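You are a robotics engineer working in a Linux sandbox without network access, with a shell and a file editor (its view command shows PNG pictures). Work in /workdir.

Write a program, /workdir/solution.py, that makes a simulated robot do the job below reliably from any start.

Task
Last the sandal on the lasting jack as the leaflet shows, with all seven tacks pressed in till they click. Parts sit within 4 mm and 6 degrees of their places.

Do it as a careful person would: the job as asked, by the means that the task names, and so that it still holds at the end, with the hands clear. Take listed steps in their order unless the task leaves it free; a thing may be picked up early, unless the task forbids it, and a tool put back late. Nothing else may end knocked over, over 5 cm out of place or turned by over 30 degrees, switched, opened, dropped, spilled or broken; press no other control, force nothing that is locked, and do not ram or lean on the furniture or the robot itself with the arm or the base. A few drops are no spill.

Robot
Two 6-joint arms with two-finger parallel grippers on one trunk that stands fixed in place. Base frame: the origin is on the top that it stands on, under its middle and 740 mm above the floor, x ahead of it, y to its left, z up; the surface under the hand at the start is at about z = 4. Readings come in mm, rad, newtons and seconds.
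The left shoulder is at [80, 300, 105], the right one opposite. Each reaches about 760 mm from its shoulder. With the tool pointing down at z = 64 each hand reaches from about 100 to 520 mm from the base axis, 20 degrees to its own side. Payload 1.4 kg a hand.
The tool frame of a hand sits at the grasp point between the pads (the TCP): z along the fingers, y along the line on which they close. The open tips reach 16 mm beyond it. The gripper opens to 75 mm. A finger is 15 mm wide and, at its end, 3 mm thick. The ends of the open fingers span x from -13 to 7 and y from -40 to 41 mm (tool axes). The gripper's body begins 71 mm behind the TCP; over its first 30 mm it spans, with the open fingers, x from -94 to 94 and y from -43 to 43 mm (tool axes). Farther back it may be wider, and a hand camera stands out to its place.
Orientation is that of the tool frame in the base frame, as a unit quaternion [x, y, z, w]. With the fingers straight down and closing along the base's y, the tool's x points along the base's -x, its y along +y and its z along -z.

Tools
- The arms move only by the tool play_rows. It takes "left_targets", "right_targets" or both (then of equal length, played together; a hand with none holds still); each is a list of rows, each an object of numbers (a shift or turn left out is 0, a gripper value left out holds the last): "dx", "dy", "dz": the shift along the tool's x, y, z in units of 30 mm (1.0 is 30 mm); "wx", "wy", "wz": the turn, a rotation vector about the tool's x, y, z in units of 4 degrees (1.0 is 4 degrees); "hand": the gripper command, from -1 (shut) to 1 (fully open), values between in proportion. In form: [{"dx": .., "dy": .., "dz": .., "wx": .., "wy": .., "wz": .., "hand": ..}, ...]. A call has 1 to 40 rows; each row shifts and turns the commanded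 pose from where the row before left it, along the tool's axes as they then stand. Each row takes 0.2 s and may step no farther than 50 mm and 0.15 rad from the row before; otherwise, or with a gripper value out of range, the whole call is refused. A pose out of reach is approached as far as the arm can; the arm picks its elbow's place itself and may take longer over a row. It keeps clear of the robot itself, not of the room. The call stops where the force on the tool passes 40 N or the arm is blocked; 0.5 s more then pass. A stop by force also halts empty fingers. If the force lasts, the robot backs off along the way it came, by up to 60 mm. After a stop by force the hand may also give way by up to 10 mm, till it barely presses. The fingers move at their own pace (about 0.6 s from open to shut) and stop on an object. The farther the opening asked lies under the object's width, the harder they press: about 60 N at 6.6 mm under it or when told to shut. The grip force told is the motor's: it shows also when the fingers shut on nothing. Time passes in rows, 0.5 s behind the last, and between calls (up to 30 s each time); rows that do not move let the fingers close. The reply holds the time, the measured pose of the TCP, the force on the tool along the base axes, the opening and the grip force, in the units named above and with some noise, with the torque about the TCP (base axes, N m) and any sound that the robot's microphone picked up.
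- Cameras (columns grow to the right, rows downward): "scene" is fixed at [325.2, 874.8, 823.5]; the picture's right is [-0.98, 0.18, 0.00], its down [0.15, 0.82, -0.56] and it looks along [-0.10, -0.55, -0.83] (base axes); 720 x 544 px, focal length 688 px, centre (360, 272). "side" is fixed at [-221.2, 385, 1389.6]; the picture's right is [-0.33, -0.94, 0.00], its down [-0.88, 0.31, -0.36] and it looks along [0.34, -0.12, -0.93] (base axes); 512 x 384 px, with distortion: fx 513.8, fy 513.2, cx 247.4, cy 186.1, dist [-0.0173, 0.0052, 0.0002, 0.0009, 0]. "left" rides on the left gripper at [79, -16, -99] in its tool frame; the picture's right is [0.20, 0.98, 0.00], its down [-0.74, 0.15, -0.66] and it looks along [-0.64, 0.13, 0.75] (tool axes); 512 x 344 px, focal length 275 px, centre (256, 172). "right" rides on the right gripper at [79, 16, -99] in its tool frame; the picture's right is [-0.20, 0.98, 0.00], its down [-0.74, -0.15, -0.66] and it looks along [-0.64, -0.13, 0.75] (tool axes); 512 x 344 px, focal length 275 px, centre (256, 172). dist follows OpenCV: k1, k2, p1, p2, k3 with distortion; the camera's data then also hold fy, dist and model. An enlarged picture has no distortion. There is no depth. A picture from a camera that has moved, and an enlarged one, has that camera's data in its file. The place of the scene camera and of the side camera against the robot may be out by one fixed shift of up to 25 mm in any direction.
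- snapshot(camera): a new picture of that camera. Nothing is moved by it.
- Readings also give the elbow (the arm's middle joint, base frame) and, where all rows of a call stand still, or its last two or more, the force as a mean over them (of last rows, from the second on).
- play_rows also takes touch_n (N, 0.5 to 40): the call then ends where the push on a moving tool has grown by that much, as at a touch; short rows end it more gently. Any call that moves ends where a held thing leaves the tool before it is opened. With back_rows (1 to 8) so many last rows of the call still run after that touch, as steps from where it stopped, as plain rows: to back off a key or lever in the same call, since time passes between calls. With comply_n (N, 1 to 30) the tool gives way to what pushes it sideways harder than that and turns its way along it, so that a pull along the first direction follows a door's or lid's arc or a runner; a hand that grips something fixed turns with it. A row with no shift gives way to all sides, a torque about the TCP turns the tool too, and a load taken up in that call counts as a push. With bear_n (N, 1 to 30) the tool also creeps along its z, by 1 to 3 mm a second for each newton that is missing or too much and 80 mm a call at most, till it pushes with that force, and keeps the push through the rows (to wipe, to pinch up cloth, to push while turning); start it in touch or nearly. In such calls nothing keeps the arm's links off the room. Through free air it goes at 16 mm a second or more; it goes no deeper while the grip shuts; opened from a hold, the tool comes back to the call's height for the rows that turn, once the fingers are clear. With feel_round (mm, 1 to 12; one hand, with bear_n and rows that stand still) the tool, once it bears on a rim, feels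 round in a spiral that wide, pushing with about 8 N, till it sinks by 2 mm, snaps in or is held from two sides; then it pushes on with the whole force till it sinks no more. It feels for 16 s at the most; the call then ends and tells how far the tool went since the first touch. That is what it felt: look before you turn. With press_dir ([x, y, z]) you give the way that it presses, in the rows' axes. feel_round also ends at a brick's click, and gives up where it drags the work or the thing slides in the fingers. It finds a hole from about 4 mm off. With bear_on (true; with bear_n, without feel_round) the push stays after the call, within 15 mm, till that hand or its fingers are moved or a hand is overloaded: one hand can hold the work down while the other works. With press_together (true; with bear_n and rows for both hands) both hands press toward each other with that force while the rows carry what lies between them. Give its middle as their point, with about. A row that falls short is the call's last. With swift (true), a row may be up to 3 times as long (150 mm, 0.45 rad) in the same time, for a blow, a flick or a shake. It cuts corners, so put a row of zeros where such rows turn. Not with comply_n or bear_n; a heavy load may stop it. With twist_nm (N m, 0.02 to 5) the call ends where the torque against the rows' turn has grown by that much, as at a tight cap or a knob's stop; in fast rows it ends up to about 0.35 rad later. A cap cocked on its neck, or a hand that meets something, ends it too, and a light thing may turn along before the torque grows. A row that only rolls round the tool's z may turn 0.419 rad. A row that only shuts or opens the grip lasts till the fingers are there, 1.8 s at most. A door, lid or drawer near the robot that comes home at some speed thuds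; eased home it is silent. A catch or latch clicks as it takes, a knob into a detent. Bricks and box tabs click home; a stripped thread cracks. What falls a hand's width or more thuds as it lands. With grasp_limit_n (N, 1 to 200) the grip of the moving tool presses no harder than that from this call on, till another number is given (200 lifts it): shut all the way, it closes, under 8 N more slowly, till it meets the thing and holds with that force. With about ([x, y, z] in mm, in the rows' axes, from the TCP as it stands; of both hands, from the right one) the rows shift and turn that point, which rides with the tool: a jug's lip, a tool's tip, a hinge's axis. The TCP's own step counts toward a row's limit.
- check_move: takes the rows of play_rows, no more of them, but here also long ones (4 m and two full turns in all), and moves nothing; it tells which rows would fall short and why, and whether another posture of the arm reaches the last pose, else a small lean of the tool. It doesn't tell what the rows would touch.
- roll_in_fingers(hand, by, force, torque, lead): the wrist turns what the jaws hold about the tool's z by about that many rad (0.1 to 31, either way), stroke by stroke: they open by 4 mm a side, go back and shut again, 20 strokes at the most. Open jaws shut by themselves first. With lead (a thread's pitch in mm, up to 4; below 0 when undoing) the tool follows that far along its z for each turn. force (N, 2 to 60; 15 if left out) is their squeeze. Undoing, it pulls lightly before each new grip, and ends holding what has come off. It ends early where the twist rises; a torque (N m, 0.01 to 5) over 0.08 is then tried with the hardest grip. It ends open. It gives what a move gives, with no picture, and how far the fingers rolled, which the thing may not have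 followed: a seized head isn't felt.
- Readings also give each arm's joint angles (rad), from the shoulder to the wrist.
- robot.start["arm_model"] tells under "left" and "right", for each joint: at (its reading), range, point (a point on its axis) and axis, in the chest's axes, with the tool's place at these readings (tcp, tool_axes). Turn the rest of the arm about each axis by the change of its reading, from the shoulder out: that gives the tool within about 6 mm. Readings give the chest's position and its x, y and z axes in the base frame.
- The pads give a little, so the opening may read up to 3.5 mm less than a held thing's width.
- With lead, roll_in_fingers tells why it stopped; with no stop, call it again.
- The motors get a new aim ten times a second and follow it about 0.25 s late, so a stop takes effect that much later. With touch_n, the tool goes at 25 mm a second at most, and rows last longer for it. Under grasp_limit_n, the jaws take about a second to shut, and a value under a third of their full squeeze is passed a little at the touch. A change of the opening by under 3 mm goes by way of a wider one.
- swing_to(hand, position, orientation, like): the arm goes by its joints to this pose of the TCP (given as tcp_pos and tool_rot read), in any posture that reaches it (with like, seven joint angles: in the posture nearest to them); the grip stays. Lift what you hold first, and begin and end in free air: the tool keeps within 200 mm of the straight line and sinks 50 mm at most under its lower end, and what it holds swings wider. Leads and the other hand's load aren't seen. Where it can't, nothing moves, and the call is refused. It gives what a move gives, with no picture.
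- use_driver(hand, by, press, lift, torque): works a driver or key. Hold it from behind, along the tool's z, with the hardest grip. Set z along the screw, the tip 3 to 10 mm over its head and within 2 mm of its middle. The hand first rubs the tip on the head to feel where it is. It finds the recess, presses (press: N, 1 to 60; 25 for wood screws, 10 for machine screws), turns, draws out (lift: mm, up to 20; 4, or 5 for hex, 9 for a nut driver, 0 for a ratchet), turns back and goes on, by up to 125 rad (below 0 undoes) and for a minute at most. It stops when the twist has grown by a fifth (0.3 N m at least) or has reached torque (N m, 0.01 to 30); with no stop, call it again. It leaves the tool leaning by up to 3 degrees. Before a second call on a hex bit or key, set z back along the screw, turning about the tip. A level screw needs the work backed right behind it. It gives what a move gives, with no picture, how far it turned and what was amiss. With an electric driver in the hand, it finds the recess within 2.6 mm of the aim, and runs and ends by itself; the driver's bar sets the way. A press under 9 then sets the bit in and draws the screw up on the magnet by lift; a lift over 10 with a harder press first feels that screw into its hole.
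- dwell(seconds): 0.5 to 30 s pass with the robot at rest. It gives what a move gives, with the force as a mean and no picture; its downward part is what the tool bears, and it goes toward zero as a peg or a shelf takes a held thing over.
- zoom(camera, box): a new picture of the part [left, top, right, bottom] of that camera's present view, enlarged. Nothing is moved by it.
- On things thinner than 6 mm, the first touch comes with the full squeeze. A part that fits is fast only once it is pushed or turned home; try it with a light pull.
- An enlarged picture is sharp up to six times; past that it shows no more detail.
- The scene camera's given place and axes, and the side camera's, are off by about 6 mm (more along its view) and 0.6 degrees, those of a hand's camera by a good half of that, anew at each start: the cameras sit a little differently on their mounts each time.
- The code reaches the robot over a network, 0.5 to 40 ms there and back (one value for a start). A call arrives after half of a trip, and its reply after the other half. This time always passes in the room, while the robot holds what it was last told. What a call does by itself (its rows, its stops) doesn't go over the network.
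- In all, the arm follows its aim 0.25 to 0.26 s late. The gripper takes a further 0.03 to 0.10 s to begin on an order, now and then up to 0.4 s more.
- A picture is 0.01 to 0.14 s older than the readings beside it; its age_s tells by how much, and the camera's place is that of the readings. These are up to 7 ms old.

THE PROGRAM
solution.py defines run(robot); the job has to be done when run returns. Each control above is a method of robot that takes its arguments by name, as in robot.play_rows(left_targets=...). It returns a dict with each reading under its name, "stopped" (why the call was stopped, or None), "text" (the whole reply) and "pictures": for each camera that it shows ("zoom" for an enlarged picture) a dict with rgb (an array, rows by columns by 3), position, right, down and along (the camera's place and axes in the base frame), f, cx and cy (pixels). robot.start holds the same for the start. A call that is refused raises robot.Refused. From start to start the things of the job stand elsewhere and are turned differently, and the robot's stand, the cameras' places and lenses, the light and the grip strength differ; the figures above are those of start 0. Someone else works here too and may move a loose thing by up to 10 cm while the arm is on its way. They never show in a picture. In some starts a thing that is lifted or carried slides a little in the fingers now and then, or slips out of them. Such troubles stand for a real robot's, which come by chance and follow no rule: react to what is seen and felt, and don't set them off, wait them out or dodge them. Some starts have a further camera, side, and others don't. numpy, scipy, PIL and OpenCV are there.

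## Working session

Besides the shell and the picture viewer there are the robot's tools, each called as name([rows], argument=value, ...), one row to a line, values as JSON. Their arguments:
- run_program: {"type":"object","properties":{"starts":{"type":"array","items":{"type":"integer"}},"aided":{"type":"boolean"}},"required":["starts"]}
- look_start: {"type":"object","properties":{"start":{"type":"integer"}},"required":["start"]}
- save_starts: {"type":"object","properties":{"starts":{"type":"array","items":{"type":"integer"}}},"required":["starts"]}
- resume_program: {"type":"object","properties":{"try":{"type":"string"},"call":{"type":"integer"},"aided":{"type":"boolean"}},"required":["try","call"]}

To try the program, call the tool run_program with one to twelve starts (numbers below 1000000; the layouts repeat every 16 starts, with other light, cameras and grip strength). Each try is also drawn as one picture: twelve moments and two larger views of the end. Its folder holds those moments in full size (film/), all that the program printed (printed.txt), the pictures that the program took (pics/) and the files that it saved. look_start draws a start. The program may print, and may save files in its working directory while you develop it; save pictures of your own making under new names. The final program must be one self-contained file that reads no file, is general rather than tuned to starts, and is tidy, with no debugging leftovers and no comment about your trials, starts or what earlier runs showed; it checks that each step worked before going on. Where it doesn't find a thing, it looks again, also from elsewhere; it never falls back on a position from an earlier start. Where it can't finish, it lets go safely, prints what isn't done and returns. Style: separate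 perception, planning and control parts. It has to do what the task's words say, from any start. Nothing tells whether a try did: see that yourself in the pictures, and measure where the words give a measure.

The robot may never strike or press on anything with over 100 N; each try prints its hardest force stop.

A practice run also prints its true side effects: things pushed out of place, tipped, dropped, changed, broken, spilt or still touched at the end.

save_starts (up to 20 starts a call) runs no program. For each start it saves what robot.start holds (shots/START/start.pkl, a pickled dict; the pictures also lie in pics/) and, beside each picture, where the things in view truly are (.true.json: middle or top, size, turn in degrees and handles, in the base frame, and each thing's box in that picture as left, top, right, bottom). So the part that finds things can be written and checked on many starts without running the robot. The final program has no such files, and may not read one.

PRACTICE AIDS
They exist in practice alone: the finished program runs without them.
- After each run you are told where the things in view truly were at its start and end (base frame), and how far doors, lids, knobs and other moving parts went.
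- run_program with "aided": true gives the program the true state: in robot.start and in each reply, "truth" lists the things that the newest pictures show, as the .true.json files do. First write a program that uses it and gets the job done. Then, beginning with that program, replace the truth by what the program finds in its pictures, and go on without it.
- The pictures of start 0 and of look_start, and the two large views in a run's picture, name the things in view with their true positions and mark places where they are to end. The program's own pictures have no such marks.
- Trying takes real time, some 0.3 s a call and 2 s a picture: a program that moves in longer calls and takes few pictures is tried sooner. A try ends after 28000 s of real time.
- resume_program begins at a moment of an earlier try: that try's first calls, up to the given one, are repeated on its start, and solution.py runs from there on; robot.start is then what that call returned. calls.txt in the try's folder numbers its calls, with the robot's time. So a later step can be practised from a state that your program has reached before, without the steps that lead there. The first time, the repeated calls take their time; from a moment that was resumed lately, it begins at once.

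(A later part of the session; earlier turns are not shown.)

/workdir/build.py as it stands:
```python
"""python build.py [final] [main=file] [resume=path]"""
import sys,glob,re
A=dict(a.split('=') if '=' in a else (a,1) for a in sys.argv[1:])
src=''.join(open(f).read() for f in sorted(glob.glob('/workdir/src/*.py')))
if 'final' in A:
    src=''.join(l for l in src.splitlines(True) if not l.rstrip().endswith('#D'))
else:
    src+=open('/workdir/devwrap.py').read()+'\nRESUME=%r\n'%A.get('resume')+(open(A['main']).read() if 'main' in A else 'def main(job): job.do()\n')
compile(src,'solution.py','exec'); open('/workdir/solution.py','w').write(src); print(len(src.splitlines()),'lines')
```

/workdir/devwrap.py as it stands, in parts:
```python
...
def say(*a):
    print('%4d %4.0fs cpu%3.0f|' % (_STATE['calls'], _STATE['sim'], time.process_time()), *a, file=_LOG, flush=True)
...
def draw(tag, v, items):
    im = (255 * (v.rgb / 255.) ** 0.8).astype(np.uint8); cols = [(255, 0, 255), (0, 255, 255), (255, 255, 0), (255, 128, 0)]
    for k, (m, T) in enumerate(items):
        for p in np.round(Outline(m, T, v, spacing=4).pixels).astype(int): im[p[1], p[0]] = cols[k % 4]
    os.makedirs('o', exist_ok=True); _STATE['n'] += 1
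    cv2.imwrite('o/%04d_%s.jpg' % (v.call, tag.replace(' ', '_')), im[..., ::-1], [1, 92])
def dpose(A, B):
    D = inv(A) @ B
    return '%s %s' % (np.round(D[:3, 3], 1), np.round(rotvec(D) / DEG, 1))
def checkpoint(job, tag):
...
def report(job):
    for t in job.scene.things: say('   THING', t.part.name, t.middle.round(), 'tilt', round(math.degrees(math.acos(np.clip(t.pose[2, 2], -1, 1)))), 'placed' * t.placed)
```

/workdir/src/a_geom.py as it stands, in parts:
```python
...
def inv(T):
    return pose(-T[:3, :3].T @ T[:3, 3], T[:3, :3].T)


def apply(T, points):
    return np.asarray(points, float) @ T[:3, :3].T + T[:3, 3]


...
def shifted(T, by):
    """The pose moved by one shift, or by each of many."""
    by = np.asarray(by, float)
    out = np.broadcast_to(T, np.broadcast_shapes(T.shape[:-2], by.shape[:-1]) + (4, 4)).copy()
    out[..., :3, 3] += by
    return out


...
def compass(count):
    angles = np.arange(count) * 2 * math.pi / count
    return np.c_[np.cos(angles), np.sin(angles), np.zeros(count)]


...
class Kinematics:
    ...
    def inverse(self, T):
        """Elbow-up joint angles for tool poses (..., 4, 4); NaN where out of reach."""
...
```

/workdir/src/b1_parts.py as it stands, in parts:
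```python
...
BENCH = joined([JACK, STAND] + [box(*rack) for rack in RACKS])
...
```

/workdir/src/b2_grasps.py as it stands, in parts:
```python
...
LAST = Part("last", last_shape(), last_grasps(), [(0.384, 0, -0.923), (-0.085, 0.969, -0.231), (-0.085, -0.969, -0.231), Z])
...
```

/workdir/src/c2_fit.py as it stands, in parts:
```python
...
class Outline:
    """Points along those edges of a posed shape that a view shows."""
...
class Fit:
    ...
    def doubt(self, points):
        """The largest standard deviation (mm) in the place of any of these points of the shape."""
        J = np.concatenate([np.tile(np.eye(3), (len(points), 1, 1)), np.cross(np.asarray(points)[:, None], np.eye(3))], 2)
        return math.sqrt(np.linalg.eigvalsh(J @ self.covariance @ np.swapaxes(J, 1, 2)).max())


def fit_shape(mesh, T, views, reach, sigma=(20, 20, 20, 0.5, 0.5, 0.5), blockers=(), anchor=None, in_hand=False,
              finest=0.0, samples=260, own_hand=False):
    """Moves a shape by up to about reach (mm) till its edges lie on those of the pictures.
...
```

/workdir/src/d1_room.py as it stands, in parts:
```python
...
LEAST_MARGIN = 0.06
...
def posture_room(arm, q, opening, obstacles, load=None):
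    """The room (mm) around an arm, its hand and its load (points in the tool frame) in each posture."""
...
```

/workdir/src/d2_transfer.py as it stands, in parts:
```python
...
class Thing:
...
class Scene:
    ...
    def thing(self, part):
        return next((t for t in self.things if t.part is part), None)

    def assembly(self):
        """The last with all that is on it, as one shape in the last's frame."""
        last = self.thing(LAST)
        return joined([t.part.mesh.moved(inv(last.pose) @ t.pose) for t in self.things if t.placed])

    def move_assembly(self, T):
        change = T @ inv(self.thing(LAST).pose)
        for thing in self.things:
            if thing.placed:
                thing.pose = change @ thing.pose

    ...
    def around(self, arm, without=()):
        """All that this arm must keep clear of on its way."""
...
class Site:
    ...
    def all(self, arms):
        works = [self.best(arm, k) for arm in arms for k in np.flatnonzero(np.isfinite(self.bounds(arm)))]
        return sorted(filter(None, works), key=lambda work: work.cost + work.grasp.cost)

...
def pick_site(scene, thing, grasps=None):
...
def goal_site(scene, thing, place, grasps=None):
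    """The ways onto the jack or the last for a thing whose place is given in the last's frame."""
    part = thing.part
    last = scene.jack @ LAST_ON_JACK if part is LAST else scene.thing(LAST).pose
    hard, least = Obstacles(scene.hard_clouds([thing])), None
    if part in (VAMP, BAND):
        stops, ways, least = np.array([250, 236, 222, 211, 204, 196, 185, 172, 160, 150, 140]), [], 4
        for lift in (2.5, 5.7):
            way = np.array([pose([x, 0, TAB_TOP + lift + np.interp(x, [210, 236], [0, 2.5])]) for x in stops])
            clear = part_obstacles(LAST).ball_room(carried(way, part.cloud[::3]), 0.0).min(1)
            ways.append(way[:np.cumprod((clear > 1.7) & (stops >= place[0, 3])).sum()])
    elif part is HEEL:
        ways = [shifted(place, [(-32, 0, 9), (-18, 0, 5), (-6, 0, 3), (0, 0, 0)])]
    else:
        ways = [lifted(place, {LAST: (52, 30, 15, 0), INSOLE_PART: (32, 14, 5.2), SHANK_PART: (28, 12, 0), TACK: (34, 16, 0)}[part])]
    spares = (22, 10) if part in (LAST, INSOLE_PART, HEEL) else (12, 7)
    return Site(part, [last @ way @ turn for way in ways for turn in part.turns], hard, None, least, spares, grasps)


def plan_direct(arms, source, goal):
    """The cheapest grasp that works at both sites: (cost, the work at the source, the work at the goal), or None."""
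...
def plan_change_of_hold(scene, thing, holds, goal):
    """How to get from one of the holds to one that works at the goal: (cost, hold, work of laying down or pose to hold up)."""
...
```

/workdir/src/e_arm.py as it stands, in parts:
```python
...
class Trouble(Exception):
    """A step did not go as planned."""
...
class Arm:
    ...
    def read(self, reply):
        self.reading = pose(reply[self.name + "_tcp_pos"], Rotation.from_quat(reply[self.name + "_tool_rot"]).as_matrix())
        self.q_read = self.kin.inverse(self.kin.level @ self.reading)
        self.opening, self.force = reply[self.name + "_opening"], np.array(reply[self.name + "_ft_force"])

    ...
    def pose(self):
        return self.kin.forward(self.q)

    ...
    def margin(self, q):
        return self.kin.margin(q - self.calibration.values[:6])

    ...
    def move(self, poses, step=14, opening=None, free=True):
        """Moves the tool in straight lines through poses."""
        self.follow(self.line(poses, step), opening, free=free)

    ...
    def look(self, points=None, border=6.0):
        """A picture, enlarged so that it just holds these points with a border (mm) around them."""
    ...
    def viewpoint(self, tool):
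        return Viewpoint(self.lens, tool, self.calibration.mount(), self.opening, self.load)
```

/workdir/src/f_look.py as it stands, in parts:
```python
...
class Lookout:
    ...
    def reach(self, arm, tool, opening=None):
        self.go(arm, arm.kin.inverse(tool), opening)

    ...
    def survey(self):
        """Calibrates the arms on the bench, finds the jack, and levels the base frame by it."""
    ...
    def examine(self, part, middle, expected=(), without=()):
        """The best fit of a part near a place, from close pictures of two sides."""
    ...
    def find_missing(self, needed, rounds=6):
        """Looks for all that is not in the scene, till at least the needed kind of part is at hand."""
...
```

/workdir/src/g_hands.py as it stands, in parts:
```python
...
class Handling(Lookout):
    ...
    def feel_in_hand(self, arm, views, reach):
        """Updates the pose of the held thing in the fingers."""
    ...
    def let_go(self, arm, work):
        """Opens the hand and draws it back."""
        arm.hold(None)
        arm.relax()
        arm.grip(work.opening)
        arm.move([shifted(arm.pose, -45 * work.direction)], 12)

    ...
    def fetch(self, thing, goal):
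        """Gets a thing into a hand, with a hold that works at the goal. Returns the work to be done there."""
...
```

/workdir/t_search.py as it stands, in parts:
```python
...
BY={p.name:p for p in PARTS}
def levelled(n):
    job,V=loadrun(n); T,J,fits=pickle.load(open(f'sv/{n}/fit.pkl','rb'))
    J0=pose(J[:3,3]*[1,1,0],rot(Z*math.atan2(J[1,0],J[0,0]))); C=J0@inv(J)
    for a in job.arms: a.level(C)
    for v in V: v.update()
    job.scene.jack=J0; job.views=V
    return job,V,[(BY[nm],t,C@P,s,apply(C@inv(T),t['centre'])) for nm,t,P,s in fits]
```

```bash
cd /workdir && cat >> src/d2_transfer.py <<'E'


def plan_side_view(scene, arm, hover, mesh, T, focus):
    """A tool pose near the hover pose from which the camera sees most of a shape around the focus, past what is held."""
    tools = shifted(hover, np.concatenate([compass(8) * far + Z * up for far, up in ((30, 5), (60, 10))]))
    q = arm.kin.inverse(tools)
    free = np.flatnonzero(arm.margin(q) > LEAST_MARGIN)
    load = apply(arm.in_hand, arm.held.part.sketch) if arm.held else None
    free = free[posture_room(arm, q[free], arm.opening, scene.around(arm), load) > 5] if len(free) else free

    def shown(tool):
        distance = cKDTree(focus).query(Outline(mesh, T, arm.viewpoint(tool)).points)[0]
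        return (1 / (1 + (distance / 20) ** 2)).sum() * (1 - np.linalg.norm(tool[:3, 3] - hover[:3, 3]) / 300)

    return max(list(tools[free]) + [hover], key=shown)
E
cat > src/h_job.py <<'E'


# ======================================================================
# The job
# ======================================================================

class Mounting:
    """A held thing on its way onto the jack or the last; both are measured anew as it comes nearer."""

    def __init__(self, job, thing, work, focus):
        self.job, self.scene, self.thing, self.work, self.arm = job, job.scene, thing, work, work.arm
        if thing.part is LAST:
            self.shape, self.base = BENCH, self.scene.jack
        else:
            self.shape, self.base = self.scene.assembly(), self.scene.thing(LAST).pose
        self.way, self.focus, self.views = inv(self.base) @ work.way, np.array(focus, float), []

    def tool(self, T):
        """The tool pose that gives the thing this pose on the base."""
        return self.base @ T @ inv(self.arm.in_hand)

    def measure(self, reach, wide=True):
        arm, own = self.arm, apply(inv(self.way[-1]), self.focus)
        views = [arm.look()] if wide else []
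        views.append(arm.look(np.r_[apply(self.base, self.focus), apply(self.thing.pose, own)], 16 + reach))
        if not self.job.feel_in_hand(arm, views, 2.5) and not self.job.feel_in_hand(arm, views, 7):
            raise Trouble(f"the {self.thing.part.name} is not held as it should be")
        self.views += views
        fit = fit_shape(self.shape, self.base, self.views, reach, (5, 5, 4, 0.012, 0.012, 0.03), samples=500)
        say("  base", round(fit.support, 2), round(fit.seen, 2), "doubt %.2f" % fit.doubt(self.focus), (apply(fit.pose, self.focus) - apply(self.base, self.focus)).mean(0).round(1), dpose(self.base, fit.pose))  #D
        for view in views:  #D
            draw("base", view, [(self.shape, fit.pose), (self.thing.part.mesh, self.thing.pose)])  #D
        if fit.support < 0.35:
            raise Trouble("the work is not where it was")
        self.base = fit.pose
        if self.thing.part is not LAST:
            self.scene.move_assembly(fit.pose)

    def line_up(self, brink=1):
        """Brings the thing along its way up to the brink, where it is about to touch."""
        hover = self.tool(self.way[0])
        self.job.reach(self.arm, plan_side_view(self.scene, self.arm, hover, self.shape, self.base, self.focus))
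        self.measure(8)
        self.arm.move([self.tool(T) for T in self.way[:brink + 1]], 10)
        self.measure(3)
        self.settle(self.way[brink])

    def settle(self, T):
        point = apply(self.arm.in_hand @ inv(self.way[-1]), self.focus.mean(0))
        self.arm.settle(self.tool(T), point)
        say("  settled", dpose(self.base @ T, self.thing.pose))  #D

    def go_on(self, poses, step=4):
        """Moves the thing on through poses on the base; returns how far from the last one it stays, in the base's axes."""
        self.arm.move([self.tool(T) for T in poses], step, free=False)
        own = apply(inv(self.way[-1]), self.focus.mean(0))
        short = apply(inv(self.base) @ self.thing.pose, own) - apply(poses[-1], own)
        say("  short", short.round(1), dpose(self.base @ poses[-1], self.thing.pose), self.arm.force)  #D
        return short


class Job(Handling):
    def mount_last(self):
        last = self.scene.thing(LAST)
        work = self.fetch(last, goal_site(self.scene, last, pose()))
        checkpoint(self, "last held")  #D
        mounting = Mounting(self, last, work, [(-19.5, 0, 96), (19.5, 0, 82)])
        mounting.line_up()
        checkpoint(self, "last lined up")  #D
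        for z in (22, 14, 6, 2, -2, -5):
            mounting.go_on([shifted(mounting.way[-1], z * Z)])
        self.let_go(work.arm, work)
        last.placed = True
E
python - <<'E'
s=open('/workdir/src/d2_transfer.py').read()
s=s.replace("{LAST: (52, 30, 15, 0),","{LAST: (58, 41, 20, 0),")
open('/workdir/src/d2_transfer.py','w').write(s)
E
cat > exp/m2.py <<'E'
def main(job):
    job.survey(); job.find_missing(LAST); report(job); checkpoint(job,'found')
    job.mount_last(); report(job)
    print(job.examine(LAST,job.scene.thing(LAST).middle,[job.scene.thing(LAST).pose],[job.scene.thing(LAST)]).pose)
E
python build.py main=exp/m2.py; python - <<'E'
from t_search import *
for n in range(16):
    job,V,F=levelled(n); sc=job.scene
    sc.things=[Thing(BY[nm],T) for nm,T in pickle.load(open(f'sv/{n}/found.pkl','rb'))]
    last=sc.thing(LAST); t=time.time(); goal=goal_site(sc,last,pose()); src=pick_site(sc,last); d=plan_direct(sc.arms,src,goal)
    s=f'{n} holds {len(src.all(sc.arms))} finals {len(goal.all(sc.arms))}'
    if d: s+=f' direct {d[0]:.1f} {d[1].arm.name} {(d[1].way[-1]@d[1].grasp.pose)[:3,2]} w{d[1].grasp.width:.0f}'
    if not d or d[0]>5:
        c=plan_change_of_hold(sc,last,src.all(sc.arms),goal); s+=f' change {c and (round(c[0],1),c[1].arm.name,round(c[1].grasp.width),type(c[2]).__name__)}'
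    print(s,f't{time.time()-t:.1f}',flush=True)
E
```

```text
2512 lines
0 holds 15 finals 1 change (np.float64(4.5), 'left', 54, 'ndarray') t1.3
1 holds 32 finals 17 direct 0.4 left [ 0.   -0.5  -0.87] w54 t0.6
2 holds 23 finals 18 direct 0.6 left [-0.01 -0.5  -0.87] w54 t0.7
3 holds 25 finals 17 change (np.float64(2.7), 'left', 44, 'ndarray') t0.9
4 holds 31 finals 19 direct 0.7 left [-0.   -0.5  -0.87] w54 t0.7
5 holds 1 finals 18 change None t0.6
6 holds 27 finals 17 direct 0.4 left [ 0.02 -0.5  -0.87] w54 t0.6
7 holds 0 finals 16 change None t0.7
8 holds 9 finals 18 direct 0.6 left [ 0.36  0.03 -0.93] w54 t0.4
9 holds 27 finals 21 direct 1.0 left [-0.01 -0.5  -0.87] w54 t0.5
10 holds 15 finals 15 change None t0.4
11 holds 18 finals 16 direct 0.5 left [ 0.03  0.11 -0.99] w54 t0.3
12 holds 19 finals 18 change (np.float64(3.9), 'left', 39, 'ndarray') t1.8
13 holds 20 finals 25 direct 1.4 left [ 0.01 -0.5  -0.87] w54 t0.5
14 holds 11 finals 17 direct 0.7 right [-0.08  0.8  -0.6 ] w54 t0.3
15 holds 28 finals 17 change (np.float64(3.1), 'left', 44, 'ndarray') t0.7
```

```bash
cd /workdir; ls -la . src exp runs; wc -l src/*.py *.py
```

```text
.:
total 312
drwxr-xr-x  9 agent agent   4096 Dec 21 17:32 .
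drwxr-xr-x 22 root  root    4096 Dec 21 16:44 ..
-rw-r--r--  1 agent agent    588 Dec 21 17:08 build.py
-rw-r--r--  1 agent agent   9665 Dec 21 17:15 dev.py
-rw-r--r--  1 agent agent   4689 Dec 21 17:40 devwrap.py
drwxr-xr-x  2 agent agent   4096 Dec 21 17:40 exp
-rw-r--r--  1 agent agent   2150 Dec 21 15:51 fitk.py
-rw-r--r--  1 agent agent   1857 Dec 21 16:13 fitk2.py
-rw-r--r--  1 agent agent   3964 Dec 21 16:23 m2_fing.pkl
-rw-r--r--  1 agent agent   3099 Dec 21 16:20 m2_heel.pkl
-rw-r--r--  1 agent agent   1527 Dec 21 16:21 m2_ins.pkl
-rw-r--r--  1 agent agent   6059 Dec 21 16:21 m2_last.pkl
-rw-r--r--  1 agent agent   3503 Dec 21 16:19 m2_toe.pkl
-rw-r--r--  1 agent agent   2543 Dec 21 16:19 m2_vamp.pkl
-rw-r--r--  1 agent agent   1930 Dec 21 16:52 m_bench.py
-rw-r--r--  1 agent agent   2023 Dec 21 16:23 m_fing.py
-rw-r--r--  1 agent agent   1258 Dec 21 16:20 m_heel.py
-rw-r--r--  1 agent agent   2580 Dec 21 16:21 m_ins.py
-rw-r--r--  1 agent agent   1119 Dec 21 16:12 m_jack.py
-rw-r--r--  1 agent agent   2379 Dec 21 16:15 m_last.pkl
-rw-r--r--  1 agent agent   2615 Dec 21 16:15 m_last.py
-rw-r--r--  1 agent agent   1222 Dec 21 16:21 m_last2.py
-rw-r--r--  1 agent agent   2068 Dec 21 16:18 m_strap.py
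-rw-r--r--  1 agent agent   1018 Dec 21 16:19 m_strap2.py
-rw-r--r--  1 agent agent    909 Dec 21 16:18 m_toe.pkl
-rw-r--r--  1 agent agent    748 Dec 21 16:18 m_vamp.pkl
-rw-r--r--  1 agent agent    630 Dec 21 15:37 mont.py
drwxr-xr-x  2 agent agent   4096 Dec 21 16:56 pics
drwxr-xr-x 25 agent agent   4096 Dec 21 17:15 runs
-rw-r--r--  1 agent agent   4658 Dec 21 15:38 sfm.py
drwxr-xr-x 18 agent agent   4096 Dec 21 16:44 shots
-rw-r--r--  1 agent agent 128375 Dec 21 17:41 solution.py
drwxr-xr-x  2 agent agent   4096 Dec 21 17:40 src
drwxr-xr-x  3 agent agent   4096 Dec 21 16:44 start0
drwxr-xr-x 18 agent agent   4096 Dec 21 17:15 sv
-rw-r--r--  1 agent agent   1151 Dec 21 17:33 t_a.py
-rw-r--r--  1 agent agent   1463 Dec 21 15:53 t_cal.py
-rw-r--r--  1 agent agent   1870 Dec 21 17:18 t_ident.py
-rw-r--r--  1 agent agent   2128 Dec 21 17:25 t_search.py
-rw-r--r--  1 agent agent    662 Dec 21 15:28 truth.py

exp:
total 392
drwxr-xr-x 2 agent agent   4096 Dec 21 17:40 .
drwxr-xr-x 9 agent agent   4096 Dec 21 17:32 ..
-rw-r--r-- 1 agent agent   2264 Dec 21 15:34 base.py
-rw-r--r-- 1 agent agent   1245 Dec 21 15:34 e1.py
-rw-r--r-- 1 agent agent   4111 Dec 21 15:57 e2.py
-rw-r--r-- 1 agent agent   5795 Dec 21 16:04 e3.py
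-rw-r--r-- 1 agent agent   1909 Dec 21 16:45 e4.py
-rw-r--r-- 1 agent agent     89 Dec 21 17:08 m1.py
-rw-r--r-- 1 agent agent    244 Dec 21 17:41 m2.py
-rw-r--r-- 1 agent agent 354160 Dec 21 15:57 masks.pkl

runs:
total 100
drwxr-xr-x 25 agent agent 4096 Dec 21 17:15 .
drwxr-xr-x  9 agent agent 4096 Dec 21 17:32 ..
drwxr-xr-x  2 agent agent 4096 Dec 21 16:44 005_start22
drwxr-xr-x  2 agent agent 4096 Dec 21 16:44 005_start6
drwxr-xr-x  2 agent agent 4096 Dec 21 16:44 006_start12
drwxr-xr-x  2 agent agent 4096 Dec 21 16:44 006_start6
drwxr-xr-x  2 agent agent 4096 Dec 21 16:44 007_start10
drwxr-xr-x  2 agent agent 4096 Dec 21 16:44 007_start12
drwxr-xr-x  2 agent agent 4096 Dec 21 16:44 007_start6
drwxr-xr-x  5 agent agent 4096 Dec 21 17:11 011_start2
drwxr-xr-x  5 agent agent 4096 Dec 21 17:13 012_start0
drwxr-xr-x  5 agent agent 4096 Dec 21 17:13 012_start1
drwxr-xr-x  5 agent agent 4096 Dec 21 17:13 012_start10
drwxr-xr-x  5 agent agent 4096 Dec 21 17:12 012_start11
drwxr-xr-x  5 agent agent 4096 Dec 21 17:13 012_start12
drwxr-xr-x  5 agent agent 4096 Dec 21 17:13 012_start3
drwxr-xr-x  5 agent agent 4096 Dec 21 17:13 012_start4
drwxr-xr-x  5 agent agent 4096 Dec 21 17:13 012_start5
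drwxr-xr-x  5 agent agent 4096 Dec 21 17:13 012_start6
drwxr-xr-x  5 agent agent 4096 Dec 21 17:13 012_start7
drwxr-xr-x  5 agent agent 4096 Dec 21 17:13 012_start8
drwxr-xr-x  5 agent agent 4096 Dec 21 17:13 012_start9
drwxr-xr-x  5 agent agent 4096 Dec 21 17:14 013_start13
drwxr-xr-x  5 agent agent 4096 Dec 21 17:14 013_start14
drwxr-xr-x  5 agent agent 4096 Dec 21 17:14 013_start15

src:
total 152
drwxr-xr-x 2 agent agent  4096 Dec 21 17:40 .
drwxr-xr-x 9 agent agent  4096 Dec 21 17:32 ..
-rw-r--r-- 1 agent agent  7245 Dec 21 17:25 a_geom.py
-rw-r--r-- 1 agent agent  4401 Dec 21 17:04 b0_mesh.py
-rw-r--r-- 1 agent agent  8030 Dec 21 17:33 b1_parts.py
-rw-r--r-- 1 agent agent  6158 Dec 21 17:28 b2_grasps.py
-rw-r--r-- 1 agent agent 13396 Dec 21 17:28 c1_calib.py
-rw-r--r-- 1 agent agent  9381 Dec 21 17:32 c2_fit.py
-rw-r--r-- 1 agent agent 15464 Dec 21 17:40 c3_search.py
-rw-r--r-- 1 agent agent  8433 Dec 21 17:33 d1_room.py
-rw-r--r-- 1 agent agent 22383 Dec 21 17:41 d2_transfer.py
-rw-r--r-- 1 agent agent 10701 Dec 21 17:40 e_arm.py
-rw-r--r-- 1 agent agent  6396 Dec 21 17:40 f_look.py
-rw-r--r-- 1 agent agent  7765 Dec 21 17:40 g_hands.py
-rw-r--r-- 1 agent agent  3676 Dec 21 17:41 h_job.py
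   184 src/a_geom.py
    96 src/b0_mesh.py
   136 src/b1_parts.py
   129 src/b2_grasps.py
   279 src/c1_calib.py
   162 src/c2_fit.py
   279 src/c3_search.py
   170 src/d1_room.py
   448 src/d2_transfer.py
   213 src/e_arm.py
   119 src/f_look.py
   150 src/g_hands.py
    73 src/h_job.py
     9 build.py
   150 dev.py
    68 devwrap.py
    35 fitk.py
    27 fitk2.py
    23 m_bench.py
    28 m_fing.py
    16 m_heel.py
    30 m_ins.py
    14 m_jack.py
    40 m_last.py
    14 m_last2.py
    33 m_strap.py
    15 m_strap2.py
    13 mont.py
    83 sfm.py
  2512 solution.py
    15 t_a.py
    26 t_cal.py
    31 t_ident.py
    39 t_search.py
    15 truth.py
  5674 total
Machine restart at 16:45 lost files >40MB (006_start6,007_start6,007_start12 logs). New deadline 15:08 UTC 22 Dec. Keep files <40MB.
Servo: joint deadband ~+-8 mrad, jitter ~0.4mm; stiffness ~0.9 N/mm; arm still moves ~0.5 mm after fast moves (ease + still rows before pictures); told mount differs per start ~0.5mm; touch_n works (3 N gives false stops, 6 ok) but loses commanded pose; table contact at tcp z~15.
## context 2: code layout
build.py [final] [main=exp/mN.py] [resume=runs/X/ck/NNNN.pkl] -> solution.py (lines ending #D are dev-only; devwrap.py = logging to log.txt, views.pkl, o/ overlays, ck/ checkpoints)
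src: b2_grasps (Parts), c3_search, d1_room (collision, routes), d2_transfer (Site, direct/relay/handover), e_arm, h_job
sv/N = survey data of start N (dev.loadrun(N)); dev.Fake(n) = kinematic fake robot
```

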